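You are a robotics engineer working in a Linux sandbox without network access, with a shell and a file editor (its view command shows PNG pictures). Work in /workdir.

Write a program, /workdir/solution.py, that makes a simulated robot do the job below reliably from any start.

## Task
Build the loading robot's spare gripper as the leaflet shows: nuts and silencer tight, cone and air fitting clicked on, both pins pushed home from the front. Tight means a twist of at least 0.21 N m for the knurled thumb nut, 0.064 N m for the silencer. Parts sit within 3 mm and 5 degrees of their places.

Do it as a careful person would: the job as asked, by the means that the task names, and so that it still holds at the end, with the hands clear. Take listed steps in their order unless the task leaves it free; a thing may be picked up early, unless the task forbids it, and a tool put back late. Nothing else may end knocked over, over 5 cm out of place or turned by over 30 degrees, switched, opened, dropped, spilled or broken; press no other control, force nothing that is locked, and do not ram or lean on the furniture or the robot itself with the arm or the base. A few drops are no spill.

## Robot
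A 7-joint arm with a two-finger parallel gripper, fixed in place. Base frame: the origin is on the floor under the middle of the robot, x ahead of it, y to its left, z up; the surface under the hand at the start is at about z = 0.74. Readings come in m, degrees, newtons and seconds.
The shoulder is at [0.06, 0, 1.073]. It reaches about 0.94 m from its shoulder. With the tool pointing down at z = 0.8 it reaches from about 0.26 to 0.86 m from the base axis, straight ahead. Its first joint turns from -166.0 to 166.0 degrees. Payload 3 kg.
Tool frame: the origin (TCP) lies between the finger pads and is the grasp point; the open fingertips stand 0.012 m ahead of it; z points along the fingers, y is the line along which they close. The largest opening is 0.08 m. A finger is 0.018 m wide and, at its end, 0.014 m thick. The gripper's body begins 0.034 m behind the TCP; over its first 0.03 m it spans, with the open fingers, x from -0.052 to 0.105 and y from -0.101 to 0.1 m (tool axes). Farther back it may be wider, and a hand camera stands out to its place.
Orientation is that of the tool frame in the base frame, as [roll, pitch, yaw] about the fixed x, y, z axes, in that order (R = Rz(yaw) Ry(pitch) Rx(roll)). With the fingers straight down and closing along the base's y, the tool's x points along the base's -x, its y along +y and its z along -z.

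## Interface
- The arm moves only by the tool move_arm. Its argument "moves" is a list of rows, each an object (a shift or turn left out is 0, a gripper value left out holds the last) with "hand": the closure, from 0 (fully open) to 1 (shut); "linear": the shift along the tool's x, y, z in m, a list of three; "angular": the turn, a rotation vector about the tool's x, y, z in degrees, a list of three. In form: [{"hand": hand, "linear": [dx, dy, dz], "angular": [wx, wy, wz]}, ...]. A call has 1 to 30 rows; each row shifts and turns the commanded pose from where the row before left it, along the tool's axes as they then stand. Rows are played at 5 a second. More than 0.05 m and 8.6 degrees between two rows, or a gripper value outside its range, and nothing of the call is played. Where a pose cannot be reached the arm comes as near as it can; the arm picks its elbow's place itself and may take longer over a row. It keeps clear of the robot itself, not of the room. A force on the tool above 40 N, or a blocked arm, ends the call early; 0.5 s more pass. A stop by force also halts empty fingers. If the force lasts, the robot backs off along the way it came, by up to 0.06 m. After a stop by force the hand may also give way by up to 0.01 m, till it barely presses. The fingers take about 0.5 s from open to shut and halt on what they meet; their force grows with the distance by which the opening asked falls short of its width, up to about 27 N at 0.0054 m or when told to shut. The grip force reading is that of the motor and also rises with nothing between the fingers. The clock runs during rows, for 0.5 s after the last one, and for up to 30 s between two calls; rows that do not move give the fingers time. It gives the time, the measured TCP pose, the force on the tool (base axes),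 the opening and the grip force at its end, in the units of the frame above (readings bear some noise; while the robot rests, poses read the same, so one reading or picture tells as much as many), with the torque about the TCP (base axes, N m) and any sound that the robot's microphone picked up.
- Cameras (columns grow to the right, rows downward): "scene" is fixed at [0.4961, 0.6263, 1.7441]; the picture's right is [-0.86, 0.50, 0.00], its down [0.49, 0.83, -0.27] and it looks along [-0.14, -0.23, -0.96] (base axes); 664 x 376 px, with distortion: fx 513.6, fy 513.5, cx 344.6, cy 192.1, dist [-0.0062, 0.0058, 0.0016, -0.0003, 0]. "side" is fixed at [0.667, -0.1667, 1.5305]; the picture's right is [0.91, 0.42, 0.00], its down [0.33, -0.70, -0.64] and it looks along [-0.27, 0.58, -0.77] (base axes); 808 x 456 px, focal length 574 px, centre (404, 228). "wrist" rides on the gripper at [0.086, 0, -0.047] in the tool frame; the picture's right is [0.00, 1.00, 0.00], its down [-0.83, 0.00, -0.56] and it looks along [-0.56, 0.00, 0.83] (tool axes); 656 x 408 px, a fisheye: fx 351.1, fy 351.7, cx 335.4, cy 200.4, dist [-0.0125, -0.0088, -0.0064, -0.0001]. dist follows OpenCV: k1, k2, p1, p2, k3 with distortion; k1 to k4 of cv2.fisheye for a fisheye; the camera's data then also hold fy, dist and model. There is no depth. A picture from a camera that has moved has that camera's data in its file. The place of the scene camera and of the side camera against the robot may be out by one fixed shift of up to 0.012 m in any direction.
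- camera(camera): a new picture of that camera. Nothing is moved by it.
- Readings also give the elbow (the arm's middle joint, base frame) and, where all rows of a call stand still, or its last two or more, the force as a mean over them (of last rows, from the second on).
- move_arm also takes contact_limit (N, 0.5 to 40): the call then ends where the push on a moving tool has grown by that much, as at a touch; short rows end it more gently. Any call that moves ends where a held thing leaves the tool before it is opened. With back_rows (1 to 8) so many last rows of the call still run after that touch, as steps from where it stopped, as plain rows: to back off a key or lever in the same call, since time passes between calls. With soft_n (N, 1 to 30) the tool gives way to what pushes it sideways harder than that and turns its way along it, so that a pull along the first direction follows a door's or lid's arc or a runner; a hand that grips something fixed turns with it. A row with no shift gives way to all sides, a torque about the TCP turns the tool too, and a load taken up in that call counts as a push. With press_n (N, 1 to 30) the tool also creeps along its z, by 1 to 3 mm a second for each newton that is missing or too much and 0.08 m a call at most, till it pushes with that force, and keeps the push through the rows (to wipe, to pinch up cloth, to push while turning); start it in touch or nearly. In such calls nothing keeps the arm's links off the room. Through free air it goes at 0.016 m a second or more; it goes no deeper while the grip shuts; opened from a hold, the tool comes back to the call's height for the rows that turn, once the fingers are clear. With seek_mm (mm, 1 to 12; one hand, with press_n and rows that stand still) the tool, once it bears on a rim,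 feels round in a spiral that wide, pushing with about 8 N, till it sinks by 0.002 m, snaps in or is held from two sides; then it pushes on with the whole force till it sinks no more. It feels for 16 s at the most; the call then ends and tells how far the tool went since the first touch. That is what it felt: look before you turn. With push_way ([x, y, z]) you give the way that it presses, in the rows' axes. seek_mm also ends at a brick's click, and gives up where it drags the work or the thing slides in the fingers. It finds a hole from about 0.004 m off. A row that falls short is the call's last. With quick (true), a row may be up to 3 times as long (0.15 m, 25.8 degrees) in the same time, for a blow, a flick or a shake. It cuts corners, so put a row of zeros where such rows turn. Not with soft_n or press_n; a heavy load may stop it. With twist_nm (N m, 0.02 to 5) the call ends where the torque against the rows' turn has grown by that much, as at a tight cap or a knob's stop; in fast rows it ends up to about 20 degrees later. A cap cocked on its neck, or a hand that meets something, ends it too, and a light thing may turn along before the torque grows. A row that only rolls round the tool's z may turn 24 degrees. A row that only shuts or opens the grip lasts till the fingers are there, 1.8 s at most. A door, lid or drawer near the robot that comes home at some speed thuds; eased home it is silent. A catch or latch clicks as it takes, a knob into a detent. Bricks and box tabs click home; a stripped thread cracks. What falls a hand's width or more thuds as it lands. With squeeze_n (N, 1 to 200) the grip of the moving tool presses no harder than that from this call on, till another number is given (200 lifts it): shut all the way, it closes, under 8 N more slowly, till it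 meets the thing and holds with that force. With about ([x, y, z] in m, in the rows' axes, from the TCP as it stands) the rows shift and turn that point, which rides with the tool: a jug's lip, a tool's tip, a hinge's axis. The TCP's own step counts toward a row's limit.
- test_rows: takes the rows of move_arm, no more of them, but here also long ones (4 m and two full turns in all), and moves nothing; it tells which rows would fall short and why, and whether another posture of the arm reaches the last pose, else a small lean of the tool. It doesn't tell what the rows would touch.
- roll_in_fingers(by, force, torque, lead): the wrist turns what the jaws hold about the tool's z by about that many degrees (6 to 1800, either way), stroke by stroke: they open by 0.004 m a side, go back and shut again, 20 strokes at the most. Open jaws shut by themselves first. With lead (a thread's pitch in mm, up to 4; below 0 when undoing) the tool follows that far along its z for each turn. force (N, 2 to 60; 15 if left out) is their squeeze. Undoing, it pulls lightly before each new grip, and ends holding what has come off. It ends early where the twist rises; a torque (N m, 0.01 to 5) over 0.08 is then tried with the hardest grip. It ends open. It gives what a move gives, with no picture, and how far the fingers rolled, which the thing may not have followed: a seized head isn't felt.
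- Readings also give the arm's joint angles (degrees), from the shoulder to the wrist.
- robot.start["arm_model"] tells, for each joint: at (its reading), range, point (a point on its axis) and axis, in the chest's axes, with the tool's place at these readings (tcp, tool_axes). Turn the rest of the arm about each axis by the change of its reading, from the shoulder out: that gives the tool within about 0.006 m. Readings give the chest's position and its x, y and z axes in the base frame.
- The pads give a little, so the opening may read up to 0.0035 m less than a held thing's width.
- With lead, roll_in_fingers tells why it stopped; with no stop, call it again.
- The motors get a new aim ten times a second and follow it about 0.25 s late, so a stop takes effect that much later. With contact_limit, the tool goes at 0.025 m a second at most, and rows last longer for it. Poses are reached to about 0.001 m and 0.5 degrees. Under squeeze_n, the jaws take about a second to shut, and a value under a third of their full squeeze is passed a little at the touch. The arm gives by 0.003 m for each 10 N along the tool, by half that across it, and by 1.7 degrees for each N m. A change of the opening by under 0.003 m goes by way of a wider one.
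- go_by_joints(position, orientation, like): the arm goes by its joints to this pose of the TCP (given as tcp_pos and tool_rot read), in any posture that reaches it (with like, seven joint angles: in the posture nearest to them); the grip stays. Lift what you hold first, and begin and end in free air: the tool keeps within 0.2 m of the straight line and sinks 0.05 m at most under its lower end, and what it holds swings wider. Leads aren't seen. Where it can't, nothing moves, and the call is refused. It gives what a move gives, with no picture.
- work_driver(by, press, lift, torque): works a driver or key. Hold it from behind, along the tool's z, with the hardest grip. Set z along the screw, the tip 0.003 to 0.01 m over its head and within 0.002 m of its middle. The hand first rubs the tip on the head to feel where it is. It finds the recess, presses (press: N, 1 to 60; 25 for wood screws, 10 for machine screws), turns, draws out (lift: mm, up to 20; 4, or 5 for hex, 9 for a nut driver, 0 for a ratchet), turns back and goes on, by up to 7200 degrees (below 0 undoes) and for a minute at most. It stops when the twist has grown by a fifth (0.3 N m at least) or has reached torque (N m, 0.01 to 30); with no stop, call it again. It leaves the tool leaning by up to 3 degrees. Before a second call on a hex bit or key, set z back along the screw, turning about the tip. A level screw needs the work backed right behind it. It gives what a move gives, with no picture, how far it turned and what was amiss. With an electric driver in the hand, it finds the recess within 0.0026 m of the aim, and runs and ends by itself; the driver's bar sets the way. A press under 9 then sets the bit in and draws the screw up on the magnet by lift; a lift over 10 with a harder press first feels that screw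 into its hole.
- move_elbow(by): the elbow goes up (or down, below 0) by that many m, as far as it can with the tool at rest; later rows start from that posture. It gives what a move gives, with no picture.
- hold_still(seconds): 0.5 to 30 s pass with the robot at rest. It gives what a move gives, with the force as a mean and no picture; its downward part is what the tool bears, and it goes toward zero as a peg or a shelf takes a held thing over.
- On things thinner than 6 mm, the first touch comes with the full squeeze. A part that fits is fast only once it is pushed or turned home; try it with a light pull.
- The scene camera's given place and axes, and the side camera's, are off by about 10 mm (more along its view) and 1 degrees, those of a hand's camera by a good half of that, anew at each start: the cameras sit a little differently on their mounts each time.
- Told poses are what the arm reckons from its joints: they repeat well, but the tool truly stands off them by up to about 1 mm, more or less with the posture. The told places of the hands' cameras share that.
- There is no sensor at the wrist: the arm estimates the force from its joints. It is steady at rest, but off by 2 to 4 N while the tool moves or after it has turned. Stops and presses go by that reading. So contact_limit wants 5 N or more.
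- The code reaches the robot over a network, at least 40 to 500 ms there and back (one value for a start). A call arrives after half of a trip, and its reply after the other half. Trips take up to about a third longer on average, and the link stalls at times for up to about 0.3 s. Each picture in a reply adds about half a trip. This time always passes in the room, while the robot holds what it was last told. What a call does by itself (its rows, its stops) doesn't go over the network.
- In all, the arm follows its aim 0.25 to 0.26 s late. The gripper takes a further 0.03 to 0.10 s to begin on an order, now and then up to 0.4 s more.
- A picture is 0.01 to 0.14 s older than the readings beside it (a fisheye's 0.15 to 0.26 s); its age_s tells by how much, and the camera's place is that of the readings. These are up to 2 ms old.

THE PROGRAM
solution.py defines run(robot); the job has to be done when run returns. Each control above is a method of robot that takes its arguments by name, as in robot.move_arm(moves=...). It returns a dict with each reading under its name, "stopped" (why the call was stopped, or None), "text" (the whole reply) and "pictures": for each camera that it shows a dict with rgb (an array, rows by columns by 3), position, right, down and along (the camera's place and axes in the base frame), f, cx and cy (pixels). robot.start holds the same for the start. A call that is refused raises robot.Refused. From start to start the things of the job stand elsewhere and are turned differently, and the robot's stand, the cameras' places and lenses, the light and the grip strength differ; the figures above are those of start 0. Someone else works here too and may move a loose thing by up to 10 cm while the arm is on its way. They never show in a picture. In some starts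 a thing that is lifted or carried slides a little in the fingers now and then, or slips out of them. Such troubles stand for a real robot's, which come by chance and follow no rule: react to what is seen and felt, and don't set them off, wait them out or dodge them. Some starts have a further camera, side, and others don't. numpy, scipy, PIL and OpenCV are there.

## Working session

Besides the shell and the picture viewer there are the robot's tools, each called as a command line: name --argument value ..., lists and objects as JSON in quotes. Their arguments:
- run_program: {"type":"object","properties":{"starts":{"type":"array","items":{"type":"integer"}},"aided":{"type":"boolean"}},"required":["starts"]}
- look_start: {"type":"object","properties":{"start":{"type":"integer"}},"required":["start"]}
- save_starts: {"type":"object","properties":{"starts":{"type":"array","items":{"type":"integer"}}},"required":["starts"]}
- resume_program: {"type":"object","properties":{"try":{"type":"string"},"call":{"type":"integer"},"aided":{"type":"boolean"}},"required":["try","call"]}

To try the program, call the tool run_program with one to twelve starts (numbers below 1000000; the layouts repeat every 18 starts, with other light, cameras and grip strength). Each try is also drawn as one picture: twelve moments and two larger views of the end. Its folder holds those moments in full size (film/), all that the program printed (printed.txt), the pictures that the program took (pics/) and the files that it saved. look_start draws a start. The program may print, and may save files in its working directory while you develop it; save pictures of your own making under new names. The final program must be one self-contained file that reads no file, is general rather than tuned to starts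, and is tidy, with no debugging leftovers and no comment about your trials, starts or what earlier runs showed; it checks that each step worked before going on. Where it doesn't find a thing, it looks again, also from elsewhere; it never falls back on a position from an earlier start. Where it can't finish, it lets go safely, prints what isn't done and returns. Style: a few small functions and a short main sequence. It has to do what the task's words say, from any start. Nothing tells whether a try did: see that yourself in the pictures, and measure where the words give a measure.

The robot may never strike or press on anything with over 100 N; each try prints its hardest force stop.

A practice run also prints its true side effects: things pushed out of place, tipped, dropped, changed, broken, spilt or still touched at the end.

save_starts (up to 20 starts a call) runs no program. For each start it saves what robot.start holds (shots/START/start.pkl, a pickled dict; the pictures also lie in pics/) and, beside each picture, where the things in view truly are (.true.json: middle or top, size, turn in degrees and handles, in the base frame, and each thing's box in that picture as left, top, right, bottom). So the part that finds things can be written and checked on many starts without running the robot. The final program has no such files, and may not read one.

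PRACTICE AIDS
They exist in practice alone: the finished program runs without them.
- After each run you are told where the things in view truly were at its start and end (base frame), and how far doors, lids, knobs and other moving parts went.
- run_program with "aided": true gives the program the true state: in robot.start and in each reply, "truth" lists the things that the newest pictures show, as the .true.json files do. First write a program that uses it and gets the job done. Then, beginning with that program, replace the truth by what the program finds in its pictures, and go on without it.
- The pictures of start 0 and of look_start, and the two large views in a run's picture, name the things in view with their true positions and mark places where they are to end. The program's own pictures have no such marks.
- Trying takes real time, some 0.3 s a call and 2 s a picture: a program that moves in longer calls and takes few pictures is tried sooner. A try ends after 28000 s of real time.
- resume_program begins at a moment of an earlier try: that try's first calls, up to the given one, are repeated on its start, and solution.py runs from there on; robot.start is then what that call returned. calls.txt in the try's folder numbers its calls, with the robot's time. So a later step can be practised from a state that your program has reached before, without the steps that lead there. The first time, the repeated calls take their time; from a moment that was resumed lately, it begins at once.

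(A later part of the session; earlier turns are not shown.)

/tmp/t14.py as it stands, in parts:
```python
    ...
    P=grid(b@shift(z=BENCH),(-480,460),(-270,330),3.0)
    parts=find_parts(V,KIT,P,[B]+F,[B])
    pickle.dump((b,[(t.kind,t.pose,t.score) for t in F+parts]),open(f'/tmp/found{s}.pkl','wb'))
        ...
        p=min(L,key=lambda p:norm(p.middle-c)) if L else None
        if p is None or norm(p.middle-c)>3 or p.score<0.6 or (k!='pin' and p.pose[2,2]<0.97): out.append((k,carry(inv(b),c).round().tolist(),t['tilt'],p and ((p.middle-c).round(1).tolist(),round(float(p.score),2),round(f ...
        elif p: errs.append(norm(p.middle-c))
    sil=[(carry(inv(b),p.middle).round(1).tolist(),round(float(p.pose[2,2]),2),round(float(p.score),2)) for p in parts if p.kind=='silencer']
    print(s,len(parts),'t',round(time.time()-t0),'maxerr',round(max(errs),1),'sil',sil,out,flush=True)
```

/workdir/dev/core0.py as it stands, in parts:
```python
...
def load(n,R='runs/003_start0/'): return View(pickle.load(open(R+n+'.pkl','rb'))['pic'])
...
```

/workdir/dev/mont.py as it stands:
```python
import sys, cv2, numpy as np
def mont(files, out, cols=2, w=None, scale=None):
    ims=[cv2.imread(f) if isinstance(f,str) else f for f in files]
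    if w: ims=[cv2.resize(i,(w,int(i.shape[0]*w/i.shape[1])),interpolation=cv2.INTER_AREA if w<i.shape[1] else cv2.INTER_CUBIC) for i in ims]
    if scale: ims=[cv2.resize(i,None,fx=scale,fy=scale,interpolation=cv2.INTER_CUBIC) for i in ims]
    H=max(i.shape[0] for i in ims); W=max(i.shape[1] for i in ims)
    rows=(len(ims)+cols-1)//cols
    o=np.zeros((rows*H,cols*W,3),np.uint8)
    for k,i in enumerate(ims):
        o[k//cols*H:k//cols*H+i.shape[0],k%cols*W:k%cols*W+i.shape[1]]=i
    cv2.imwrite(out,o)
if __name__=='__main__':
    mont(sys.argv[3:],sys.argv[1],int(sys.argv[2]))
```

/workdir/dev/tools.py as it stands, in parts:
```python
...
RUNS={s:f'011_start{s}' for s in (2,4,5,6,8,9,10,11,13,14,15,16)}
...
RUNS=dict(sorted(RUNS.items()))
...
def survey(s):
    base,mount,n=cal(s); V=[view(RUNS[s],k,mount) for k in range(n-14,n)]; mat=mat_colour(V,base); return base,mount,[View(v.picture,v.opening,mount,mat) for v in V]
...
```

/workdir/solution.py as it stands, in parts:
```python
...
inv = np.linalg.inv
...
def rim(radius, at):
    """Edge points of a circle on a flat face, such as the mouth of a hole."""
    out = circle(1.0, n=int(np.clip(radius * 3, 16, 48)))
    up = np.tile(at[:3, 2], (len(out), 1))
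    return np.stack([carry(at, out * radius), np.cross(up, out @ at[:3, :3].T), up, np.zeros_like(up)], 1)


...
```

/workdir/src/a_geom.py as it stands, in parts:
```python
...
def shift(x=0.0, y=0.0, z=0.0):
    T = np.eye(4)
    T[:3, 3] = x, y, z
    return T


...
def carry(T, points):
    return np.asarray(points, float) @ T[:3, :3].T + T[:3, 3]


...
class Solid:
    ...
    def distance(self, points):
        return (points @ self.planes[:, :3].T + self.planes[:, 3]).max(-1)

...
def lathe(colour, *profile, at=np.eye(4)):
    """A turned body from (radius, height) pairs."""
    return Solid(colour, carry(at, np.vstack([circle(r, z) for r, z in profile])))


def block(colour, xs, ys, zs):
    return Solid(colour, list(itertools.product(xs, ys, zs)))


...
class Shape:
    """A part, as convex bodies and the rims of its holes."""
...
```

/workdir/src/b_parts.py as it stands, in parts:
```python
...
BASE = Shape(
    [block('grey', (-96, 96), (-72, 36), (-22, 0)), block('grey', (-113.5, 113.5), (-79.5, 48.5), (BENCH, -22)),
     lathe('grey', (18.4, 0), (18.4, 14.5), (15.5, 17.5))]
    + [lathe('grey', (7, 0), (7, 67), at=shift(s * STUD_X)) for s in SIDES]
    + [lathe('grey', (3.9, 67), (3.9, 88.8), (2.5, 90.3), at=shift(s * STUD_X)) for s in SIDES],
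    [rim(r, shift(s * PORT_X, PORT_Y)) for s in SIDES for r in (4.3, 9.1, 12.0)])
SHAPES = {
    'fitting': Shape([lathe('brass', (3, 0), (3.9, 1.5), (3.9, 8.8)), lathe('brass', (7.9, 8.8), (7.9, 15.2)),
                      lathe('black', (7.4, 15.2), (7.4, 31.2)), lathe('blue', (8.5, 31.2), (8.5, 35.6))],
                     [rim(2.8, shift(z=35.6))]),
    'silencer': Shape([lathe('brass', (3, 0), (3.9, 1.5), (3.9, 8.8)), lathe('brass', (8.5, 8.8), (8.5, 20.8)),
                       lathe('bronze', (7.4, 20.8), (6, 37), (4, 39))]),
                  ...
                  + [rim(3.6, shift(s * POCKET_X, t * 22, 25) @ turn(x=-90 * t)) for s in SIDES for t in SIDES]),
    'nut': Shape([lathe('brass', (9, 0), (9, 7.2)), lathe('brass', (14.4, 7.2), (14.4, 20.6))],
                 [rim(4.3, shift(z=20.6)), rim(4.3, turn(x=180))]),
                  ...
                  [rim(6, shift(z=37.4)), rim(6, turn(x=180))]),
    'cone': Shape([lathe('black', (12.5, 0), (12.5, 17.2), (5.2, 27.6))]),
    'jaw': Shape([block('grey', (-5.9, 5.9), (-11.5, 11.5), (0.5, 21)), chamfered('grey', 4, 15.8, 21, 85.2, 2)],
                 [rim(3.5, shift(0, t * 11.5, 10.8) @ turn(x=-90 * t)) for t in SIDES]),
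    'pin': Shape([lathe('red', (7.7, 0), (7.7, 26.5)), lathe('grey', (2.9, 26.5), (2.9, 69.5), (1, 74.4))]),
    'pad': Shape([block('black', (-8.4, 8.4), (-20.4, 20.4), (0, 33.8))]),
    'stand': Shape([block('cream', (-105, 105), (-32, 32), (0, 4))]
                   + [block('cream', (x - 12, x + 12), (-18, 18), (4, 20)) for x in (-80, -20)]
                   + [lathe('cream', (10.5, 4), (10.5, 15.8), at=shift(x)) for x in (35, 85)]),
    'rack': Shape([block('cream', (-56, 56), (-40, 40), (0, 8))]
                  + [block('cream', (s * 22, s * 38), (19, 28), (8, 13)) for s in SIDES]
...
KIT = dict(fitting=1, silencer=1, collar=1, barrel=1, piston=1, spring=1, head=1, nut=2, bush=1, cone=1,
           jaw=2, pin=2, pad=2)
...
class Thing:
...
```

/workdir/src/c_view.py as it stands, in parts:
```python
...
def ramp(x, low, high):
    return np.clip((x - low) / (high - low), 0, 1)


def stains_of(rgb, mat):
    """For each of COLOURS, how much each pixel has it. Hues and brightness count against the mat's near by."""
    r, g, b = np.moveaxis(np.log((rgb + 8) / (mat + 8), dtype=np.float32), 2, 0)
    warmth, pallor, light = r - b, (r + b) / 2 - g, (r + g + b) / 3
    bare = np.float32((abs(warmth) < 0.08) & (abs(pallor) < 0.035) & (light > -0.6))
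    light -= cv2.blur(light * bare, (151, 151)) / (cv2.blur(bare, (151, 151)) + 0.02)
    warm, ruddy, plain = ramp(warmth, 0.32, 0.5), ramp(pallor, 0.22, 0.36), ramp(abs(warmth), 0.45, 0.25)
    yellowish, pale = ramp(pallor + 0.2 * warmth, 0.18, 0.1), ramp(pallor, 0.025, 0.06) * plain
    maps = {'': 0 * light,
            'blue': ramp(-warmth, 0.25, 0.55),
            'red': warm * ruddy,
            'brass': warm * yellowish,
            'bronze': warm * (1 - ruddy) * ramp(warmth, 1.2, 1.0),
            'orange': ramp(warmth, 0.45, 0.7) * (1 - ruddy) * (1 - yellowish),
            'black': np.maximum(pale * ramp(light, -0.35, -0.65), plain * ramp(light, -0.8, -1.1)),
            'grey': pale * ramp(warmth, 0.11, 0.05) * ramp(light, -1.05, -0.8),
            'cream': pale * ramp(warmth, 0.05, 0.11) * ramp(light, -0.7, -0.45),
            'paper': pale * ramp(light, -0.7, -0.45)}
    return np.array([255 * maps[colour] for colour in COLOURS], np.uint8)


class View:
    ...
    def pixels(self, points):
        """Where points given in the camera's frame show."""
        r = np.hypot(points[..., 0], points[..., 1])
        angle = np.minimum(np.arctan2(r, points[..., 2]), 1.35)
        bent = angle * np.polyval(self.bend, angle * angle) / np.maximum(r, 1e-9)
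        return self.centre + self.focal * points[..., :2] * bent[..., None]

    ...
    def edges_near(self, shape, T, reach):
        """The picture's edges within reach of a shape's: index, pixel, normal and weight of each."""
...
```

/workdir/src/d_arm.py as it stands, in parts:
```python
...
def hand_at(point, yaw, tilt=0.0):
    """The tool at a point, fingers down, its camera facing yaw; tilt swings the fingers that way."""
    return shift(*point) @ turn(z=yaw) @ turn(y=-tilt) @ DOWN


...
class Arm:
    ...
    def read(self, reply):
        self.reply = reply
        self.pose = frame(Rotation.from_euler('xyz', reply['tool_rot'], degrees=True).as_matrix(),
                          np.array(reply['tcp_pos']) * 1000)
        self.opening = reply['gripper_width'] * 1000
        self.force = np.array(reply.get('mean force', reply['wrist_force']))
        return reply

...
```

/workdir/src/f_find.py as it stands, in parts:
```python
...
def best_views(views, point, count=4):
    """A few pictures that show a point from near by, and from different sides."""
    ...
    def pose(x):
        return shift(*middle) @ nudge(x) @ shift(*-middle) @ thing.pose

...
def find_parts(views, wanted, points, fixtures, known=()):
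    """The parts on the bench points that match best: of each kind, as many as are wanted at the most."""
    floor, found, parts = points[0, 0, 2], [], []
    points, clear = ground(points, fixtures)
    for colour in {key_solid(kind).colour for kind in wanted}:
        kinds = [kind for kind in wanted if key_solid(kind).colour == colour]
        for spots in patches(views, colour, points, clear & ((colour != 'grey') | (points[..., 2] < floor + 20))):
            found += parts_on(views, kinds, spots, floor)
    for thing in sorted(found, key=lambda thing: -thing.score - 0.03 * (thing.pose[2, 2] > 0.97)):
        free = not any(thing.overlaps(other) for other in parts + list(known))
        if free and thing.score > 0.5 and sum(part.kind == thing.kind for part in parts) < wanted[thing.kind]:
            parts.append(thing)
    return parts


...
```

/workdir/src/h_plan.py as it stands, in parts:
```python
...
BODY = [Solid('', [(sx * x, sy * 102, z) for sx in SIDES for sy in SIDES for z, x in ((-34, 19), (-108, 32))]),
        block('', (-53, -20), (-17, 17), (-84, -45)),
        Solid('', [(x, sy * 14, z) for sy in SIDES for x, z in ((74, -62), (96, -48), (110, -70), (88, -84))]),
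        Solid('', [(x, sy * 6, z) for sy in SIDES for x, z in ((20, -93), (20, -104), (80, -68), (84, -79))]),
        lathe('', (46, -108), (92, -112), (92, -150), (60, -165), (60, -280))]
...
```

View /tmp/m.png

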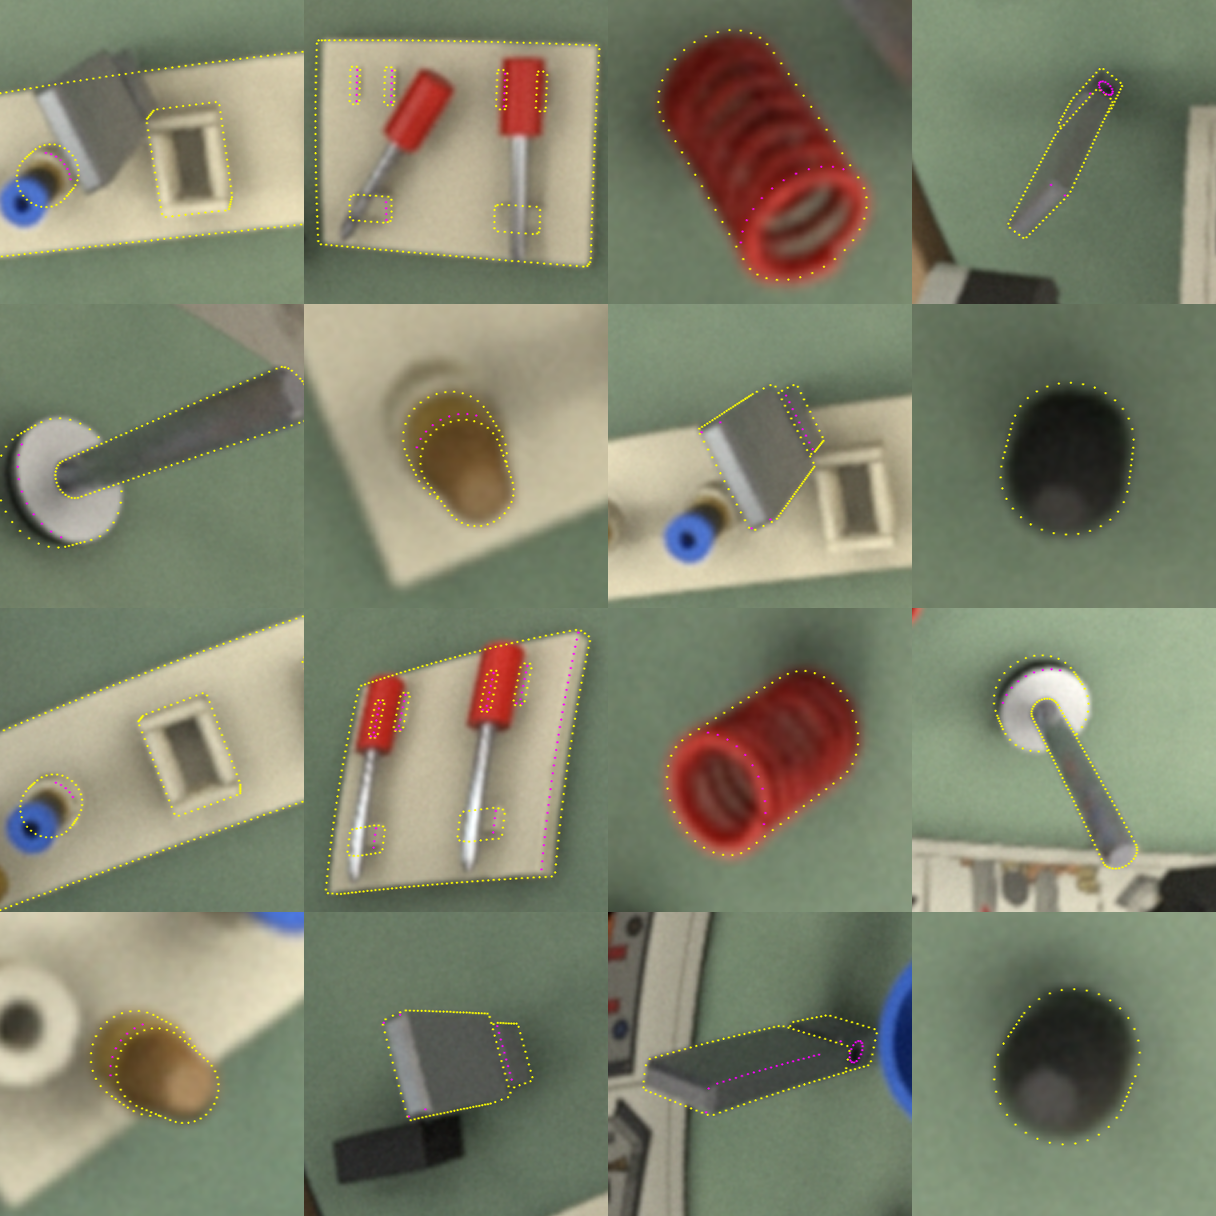

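```bash
cd /workdir; cat > /tmp/t17.py <<'E'
exec(open('dev/tools.py').read())
M={'cone':(lambda p:Shape([lathe('black',(p[0],0),(p[0],p[1]),(p[2],p[3]))]),[12.5,17.2,5.2,27.6]),
 'rack':(lambda p:Shape([block('cream',(-p[0],p[0]),(-p[1],p[1]),(0,8))]),[56,40]),
 'stand':(lambda p:Shape([block('cream',(-p[0],p[0]),(-p[1],p[1]),(0,4))]),[105,32]),
 'nut':(lambda p:Shape([lathe('brass',(p[0],0),(p[0],p[1])),lathe('brass',(p[2],p[1]),(p[2],p[3]))],[rim(4.3,shift(z=p[3]))]),[9,7.2,14.4,20.6]),
 'pin':(lambda p:Shape([lathe('red',(p[0],p[5]),(p[0],p[1])),lathe('grey',(p[2],p[1]),(p[2],p[3]),(1,p[4]))]),[7.7,26.5,2.9,69.5,74.4,0]),
 'piston':(lambda p:Shape([lathe('grey',(p[0],0),(p[0],p[1])),lathe('grey',(p[2],p[1]),(p[2],p[3]-2),(p[2]-2,p[3]))]),[18.4,14,5.7,112])}
import collections
D=collections.defaultdict(list)
for s in list(RUNS)[::2]:
    b,m,V=survey(s); b,L=pickle.load(open(f'/tmp/found{s}.pkl','rb'))
    for k,T,sc in L:
        if k not in M: continue
        f,p=M[k]; p=np.array(p,float); t=Thing(k,T); W=best_views(V,t.middle)[:3]
        def cost(p,x):
            sh=f(p); r=0;n=0
            for v in W:
                C=inv(v.pose)@shift(x[0],x[1],0)@T; idx,at,nn,wt=v.edges_near(sh,C,3)
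                miss=((v.pixels(carry(C,sh.edges[idx,0]))-at)*nn).sum(1); r+=(wt*np.minimum(miss**2,1.5)).sum(); n+=wt.sum()
            return r/n
        x=np.zeros(2)
        for st in (0.5,0.25,0.25):
            for i in range(len(p)+2):
                e=np.eye(len(p)+2)[i]*st; p_,x_=min([(p+a*e[:-2],x+a*e[-2:]) for a in(0,-2,-1,1,2)],key=lambda q:cost(*q)); p,x=p_,x_
        D[k].append(p)
for k,v in D.items(): print(k,np.median(v,0),np.std(v,0))
E
python3 /tmp/t17.py
```

```text
stand [104.75  31.5 ] [0.2  0.17]
rack [55.   39.75] [0.6  0.08]
nut [ 9.    7.32 13.9  20.73] [0.56 0.31 0.12 0.39]
pin [ 7.45 26.5   2.65 69.5  74.28  0.  ] [0.16 0.21 0.6  0.86 0.97 0.17]
piston [ 18.4  14.    5.7 112.5] [0.2  0.34 0.   0.92]
cone [12.   17.7   5.45 27.6 ] [0.08 0.62 0.44 0.31]
```

```bash
cd /workdir; python3 - <<'E'
s=open('src/b_parts.py').read()
s=s.replace("(12.5, 0), (12.5, 17.2), (5.2, 27.6)","(12, 0), (12, 17.7), (5.4, 27.6)").replace("(14.4, 7.2), (14.4, 20.6)","(14.1, 7.2), (14.1, 20.6)")
s=s.replace("(-105, 105), (-32, 32)","(-105, 105), (-31.7, 31.7)").replace("(-56, 56), (-40, 40)","(-55, 55), (-40, 40)").replace("(7.7, 0), (7.7, 26.5)","(7.5, 0), (7.5, 26.5)")
open('src/b_parts.py','w').write(s)
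s=open('src/c_view.py').read()
s=s.replace("plain * ramp(light, -0.8, -1.1))","plain * ramp(light, -0.55, -0.85))")
open('src/c_view.py','w').write(s)
s=open('src/f_find.py').read()
s=s.replace("thing.score > 0.5 and","thing.score > 0.42 and")
open('src/f_find.py','w').write(s)
s=open('/tmp/t14.py').read()
s=s.replace("find_parts(V,KIT,P,[B]+F,[B])","find_parts(V,{k:9 for k in KIT},P,[B]+F,[B]); allp=parts; parts=[p for k in KIT for p in [q for q in allp if q.kind==k][:KIT[k]]]; print('  false',[(p.kind,carry(inv(b),p.middle).round().tolist(),round(float(p.score),2)) for p in allp if p not in parts])").replace("'sil',sil,","").replace("(k!='pin' and p.pose[2,2]<0.97)","0")
open('/tmp/t14.py','w').write(s)
E
export OMP_NUM_THREADS=1 OPENBLAS_NUM_THREADS=1; python3 /tmp/t14.py 0 1 2 3 4 5 6 7 8 > /tmp/o1 2>&1 & python3 /tmp/t14.py 9 10 11 12 13 14 15 16 17 > /tmp/o2 2>&1; wait; cat /tmp/o1 /tmp/o2 | cut -c1-260
```

```text
  false []
0 17 t 38 maxerr 1.2 []
  false []
1 17 t 38 maxerr 1.2 [('piston', [-361.0, 40.0, 24.0], 0, ([0.0, 0.4, 0.3], 0.59, 1.0)), ('jaw', [146.0, 142.0, 10.0], 0, ([0.9, -0.4, 0.6], 0.58, 1.0))]
  false []
2 17 t 24 maxerr 1.3 []
  false []
3 17 t 31 maxerr 2.2 []
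  false []
4 17 t 23 maxerr 1.0 [('fitting', [300.0, 75.0, -7.0], 0, ([0.2, -0.4, -1.1], 0.44, 1.0))]
  false [('cone', [-488.0, 96.0, -18.0], 0.47)]
5 17 t 33 maxerr 1.7 [('jaw', [55.0, 164.0, 11.0], 0, ([1.1, -1.1, -0.2], 0.6, 1.0))]
  false [('bush', [-434.0, 279.0, -20.0], 0.43)]
6 17 t 36 maxerr 1.3 []
  false [('nut', [-422.0, -78.0, -19.0], 0.44)]
7 17 t 33 maxerr 1.6 []
  false [('collar', [441.0, 319.0, -7.0], 0.47)]
8 17 t 40 maxerr 2.1 []
  false []
9 17 t 41 maxerr 1.3 []
  false []
10 17 t 36 maxerr 1.5 [('piston', [-345.0, -170.0, 24.0], 0, ([0.3, -1.0, 0.0], 0.57, 1.0))]
  false []
11 17 t 25 maxerr 1.7 []
  false []
12 17 t 33 maxerr 1.5 []
  false []
13 17 t 27 maxerr 1.2 []
  false []
14 17 t 25 maxerr 1.6 []
  false []
15 17 t 30 maxerr 2.2 []
  false [('piston', [365.0, 296.0, -19.0], 0.42)]
16 17 t 32 maxerr 1.5 []
  false []
17 17 t 35 maxerr 1.1 []
```

```bash
cd /workdir
cat > /tmp/t18.py <<'E'
exec(open('dev/tools.py').read())
jaw=carry(shift(31,0,81.3),SHAPES['jaw'].skin)
for tilt in (10,20,30,45):
    print(tilt,[(y,[round(float(s.distance(carry(inv(hand_at((31,y,95),90,tilt)),jaw)).min()),1) for s in BODY[:2]]) for y in (-57,-50,-45,-38.5)])
for z in (20,24):
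  print(z,[(yaw,round(float(min(s.distance(carry(inv(hand_at((60,-54,z),yaw)),BASE.skin)).min() for s in BODY)))) for yaw in range(-180,180,10)])
E
python3 /tmp/t18.py; grep -n "" runs/008_start1/log.txt | sed -n '22,40p' | cut -c1-330; grep "joint angles" runs/008_start1/log.txt | sed -n '20,32p' | grep -o "joint angles[^|]*"
```

```text
10 [(-57, [28.4, -2.4]), (-50, [21.4, -8.8]), (-45, [16.4, -12.8]), (-38.5, [9.9, -14.4])]
20 [(-57, [31.1, 5.4]), (-50, [24.9, -0.1]), (-45, [20.4, -3.8]), (-38.5, [14.9, -8.9])]
30 [(-57, [34.5, 13.1]), (-50, [28.9, 8.4]), (-45, [24.3, 4.5]), (-38.5, [19.1, -0.1])]
45 [(-57, [40.4, 25.3]), (-50, [34.7, 20.3]), (-45, [30.6, 16.8]), (-38.5, [26.0, 12.2])]
20 [(-180, -9), (-170, 0), (-160, 8), (-150, 15), (-140, 15), (-130, 10), (-120, 6), (-110, 6), (-100, 7), (-90, 10), (-80, 15), (-70, 15), (-60, 8), (-50, 0), (-40, -9), (-30, -19), (-20, -24), (-10, -18), (0, -9), (10, 0), (20, 8), (30, 13), (40, 5), (50, -2), (60, -2), (70, -2), (80, -2), (90, -2), (100, 5), (110, 13), (120, 8), (130, 0), (140, -9), (150, -19), (160, -24), (170, -18)]
24 [(-180, -8), (-170, 1), (-160, 9), (-150, 16), (-140, 15), (-130, 12), (-120, 10), (-110, 9), (-100, 10), (-90, 12), (-80, 15), (-70, 16), (-60, 8), (-50, 0), (-40, -9), (-30, -18), (-20, -23), (-10, -17), (0, -8), (10, 1), (20, 9), (30, 13), (40, 5), (50, -1), (60, 0), (70, 1), (80, 0), (90, -1), (100, 5), (110, 13), (120, 8), (130, 0), (140, -9), (150, -18), (160, -23), (170, -17)]
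22:#22 move_arm n=1 {'squeeze_n': 200} t: 32.6 | tcp_pos: [0.2962, -0.6107, 0.7719] | tool_rot: [-179.7, -0.1, 90.3] | wrist_force: [-0.8, 0.6, 1.2] | mean force: [-0.79, 0.53, 1.18] | wrist_torque: [-0.12, -0.15, -0.01] | gripper_width: 0.0162 | grip_force: 45.0 | joint angles: [-74.8, 43.9, 6.3, 100.9, -7.9, 35.9, 25.9]
23:#23 move_arm n=2 {} t: 33.6 | tcp_pos: [0.2962, -0.6108, 0.7719] | tool_rot: [-179.7, -0.1, 90.3] | wrist_force: [-0.8, 0.3, 1.2] | mean force: [-0.77, 0.38, 1.2] | wrist_torque: [-0.07, -0.15, 0.0] | gripper_width: 0.0162 | grip_force: 45.0 | joint angles: [-74.8, 43.9, 6.3, 100.9, -7.9, 35.9, 25.9]
24:#24 move_arm n=2 {} t: 34.5 | tcp_pos: [0.2965, -0.6102, 0.7913] | tool_rot: [-179.6, -0.1, 90.3] | wrist_force: [-0.5, 1.0, 1.2] | wrist_torque: [-0.17, -0.15, 0.0] | gripper_width: 0.0162 | grip_force: 44.9 | joint angles: [-76.1, 41.6, 7.8, 101.7, -9.0, 37.6, 26.6]
25:#25 move_arm n=30 {} t: 41.2 | tcp_pos: [0.4057, -0.3228, 0.9027] | tool_rot: [-179.9, 0.4, -54.8] | wrist_force: [2.8, -9.0, -0.8] | wrist_torque: [1.38, 0.17, -0.31] | gripper_width: 0.0162 | grip_force: 45.2 | joint angles: [-98.9, 6.8, 55.0, 142.1, -9.5, 34.7, -161.4]
26:#26 move_arm n=5 {} t: 42.8 | tcp_pos: [0.4095, -0.3116, 0.8051] | tool_rot: [-179.7, 0.1, -46.8] | wrist_force: [1.3, -8.3, -0.8] | wrist_torque: [1.46, -0.22, -0.04] | gripper_width: 0.0161 | grip_force: 44.4 | joint angles: [-86.1, 24.5, 38.6, 140.5, -37.7, 24.6, -148.1]
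27:#27 picture v007
28:#28 move_arm n=2 {} t: 44.0 | tcp_pos: [0.4095, -0.3133, 0.7996] | tool_rot: [-179.6, -0.6, -46.6] | wrist_force: [1.0, -8.8, -0.4] | wrist_torque: [1.68, -0.23, -0.28] | gripper_width: 0.0161 | grip_force: 44.8 | joint angles: [-85.2, 25.3, 37.2, 140.4, -39.4, 23.3, -147.2]
29:#29 move_arm n=2 {'contact_limit': 7} t: 45.0 | tcp_pos: [0.4109, -0.3128, 0.7993] | tool_rot: [-179.6, -0.5, -46.6] | wrist_force: [0.1, 0.1, -0.3] | wrist_torque: [-0.05, -0.14, 0.04] | gripper_width: 0.0161 | grip_force: 45.6 | joint angles: [-85.0, 25.5, 37.1, 140.2, -39.4, 23.4, -147.1]
30:#30 move_arm n=2 {'contact_limit': 7} t: 46.0 | tcp_pos: [0.4103, -0.3138, 0.8004] | tool_rot: [-179.5, -1.0, -46.6] | wrist_force: [1.1, 0.8, 0.1] | wrist_torque: [-0.24, 0.32, 0.12] | gripper_width: 0.0161 | grip_force: 44.8 | joint angles: [-85.1, 25.2, 37.0, 140.5, -39.7, 22.7, -147.0]
31:#31 move_arm n=6 {'contact_limit': 6} t: 47.5 | tcp_pos: [0.4101, -0.3135, 0.7961] | tool_rot: [-179.5, -1.0, -46.6] | wrist_force: [0.4, 1.4, 0.5] | wrist_torque: [0.02, 0.0, -0.09] | gripper_width: 0.0161 | grip_force: 45.2 | joint angles: [-84.3, 25.8, 36.1, 140.3, -40.6, 22.3, -146.4] | stopped in row 5: the force on the 
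32:#32 move_arm n=9 {'press_n': 5} t: 49.9 | tcp_pos: [0.4106, -0.313, 0.7956] | tool_rot: [-178.6, 0.3, -110.5] | wrist_force: [1.1, 3.1, 2.7] | wrist_torque: [-0.33, -0.22, -0.2] | gripper_width: 0.0161 | grip_force: 45.6 | joint angles: [-70.8, 22.3, 24.3, 141.7, -26.3, 18.5, -92.6]
33:#33 move_arm n=4 {} t: 51.3 | tcp_pos: [0.4098, -0.3136, 0.7977] | tool_rot: [-178.7, 0.3, -110.6] | wrist_force: [-0.9, 2.5, 0.6] | mean force: [-1.01, 2.4, 0.18] | wrist_torque: [-0.24, -0.07, -0.4] | gripper_width: 0.0161 | grip_force: 44.9 | joint angles: [-71.1, 21.9, 24.6, 141.9, -26.0, 18.8, -92.8]
34:#34 move_arm n=2 {} t: 52.3 | tcp_pos: [0.4098, -0.314, 0.7961] | tool_rot: [-178.7, 0.2, -110.6] | wrist_force: [-0.9, 2.6, 4.5] | wrist_torque: [-0.23, -0.07, -0.07] | gripper_width: 0.0161 | grip_force: 45.5 | joint angles: [-70.8, 22.2, 24.2, 141.8, -26.4, 18.6, -92.6]
35:#35 move_arm n=1 {} t: 54.0 | tcp_pos: [0.4096, -0.314, 0.7961] | tool_rot: [-178.7, 0.2, -110.6] | wrist_force: [-1.3, 1.5, 0.0] | mean force: [-1.06, 1.45, 0.03] | wrist_torque: [-0.18, -0.18, 0.07] | gripper_width: 0.0231 | grip_force: 0.2 | joint angles: [-70.9, 22.2, 24.3, 141.8, -26.3, 18.6, -92.7]
36:#36 move_arm n=9 {} t: 56.4 | tcp_pos: [0.4107, -0.3138, 0.7911] | tool_rot: [179.9, 0.3, -46.8] | wrist_force: [-0.7, -0.1, -0.7] | wrist_torque: [0.0, -0.18, -0.06] | gripper_width: 0.0231 | grip_force: 0.0 | joint angles: [-82.2, 26.4, 34.5, 139.3, -39.3, 23.7, -146.8]
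37:#37 move_arm n=2 {'contact_limit': 7} t: 57.4 | tcp_pos: [0.4108, -0.313, 0.7922] | tool_rot: [179.9, 0.3, -46.9] | wrist_force: [-0.5, 0.4, 0.2] | wrist_torque: [-0.05, 0.0, -0.18] | gripper_width: 0.0231 | grip_force: 0.0 | joint angles: [-82.3, 26.2, 34.7, 139.4, -39.1, 23.8, -146.8]
38:#38 move_arm n=30 {'squeeze_n': 6} t: 68.5 | tcp_pos: [0.4101, -0.3129, 0.7922] | tool_rot: [179.8, 0.0, -46.7] | wrist_force: [1.6, 1.3, -0.5] | wrist_torque: [0.04, 0.45, -0.16] | gripper_width: 0.023 | grip_force: 0.1 | joint angles: [-81.8, 25.9, 34.1, 139.8, -39.1, 23.2, -146.9]
39:#39 picture v008
40:#40 move_arm n=30 {'squeeze_n': 6} t: 79.6 | tcp_pos: [0.4101, -0.3131, 0.7923] | tool_rot: [179.7, -0.2, -46.5] | wrist_force: [-0.4, 1.7, 0.9] | wrist_torque: [0.0, 0.02, 0.02] | gripper_width: 0.023 | grip_force: 0.0 | joint angles: [-83.2, 26.3, 35.3, 139.6, -40.8, 23.5, -145.9]
joint angles: [-85.2, 25.3, 37.2, 140.4, -39.4, 23.3, -147.2]
joint angles: [-85.0, 25.5, 37.1, 140.2, -39.4, 23.4, -147.1]
joint angles: [-85.1, 25.2, 37.0, 140.5, -39.7, 22.7, -147.0]
joint angles: [-84.3, 25.8, 36.1, 140.3, -40.6, 22.3, -146.4] 
joint angles: [-70.8, 22.3, 24.3, 141.7, -26.3, 18.5, -92.6]
joint angles: [-71.1, 21.9, 24.6, 141.9, -26.0, 18.8, -92.8]
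joint angles: [-70.8, 22.2, 24.2, 141.8, -26.4, 18.6, -92.6]
joint angles: [-70.9, 22.2, 24.3, 141.8, -26.3, 18.6, -92.7]
joint angles: [-82.2, 26.4, 34.5, 139.3, -39.3, 23.7, -146.8]
joint angles: [-82.3, 26.2, 34.7, 139.4, -39.1, 23.8, -146.8]
joint angles: [-81.8, 25.9, 34.1, 139.8, -39.1, 23.2, -146.9]
joint angles: [-83.2, 26.3, 35.3, 139.6, -40.8, 23.5, -145.9]
joint angles: [-83.1, 26.3, 35.3, 139.5, -40.5, 23.7, -145.9]
```

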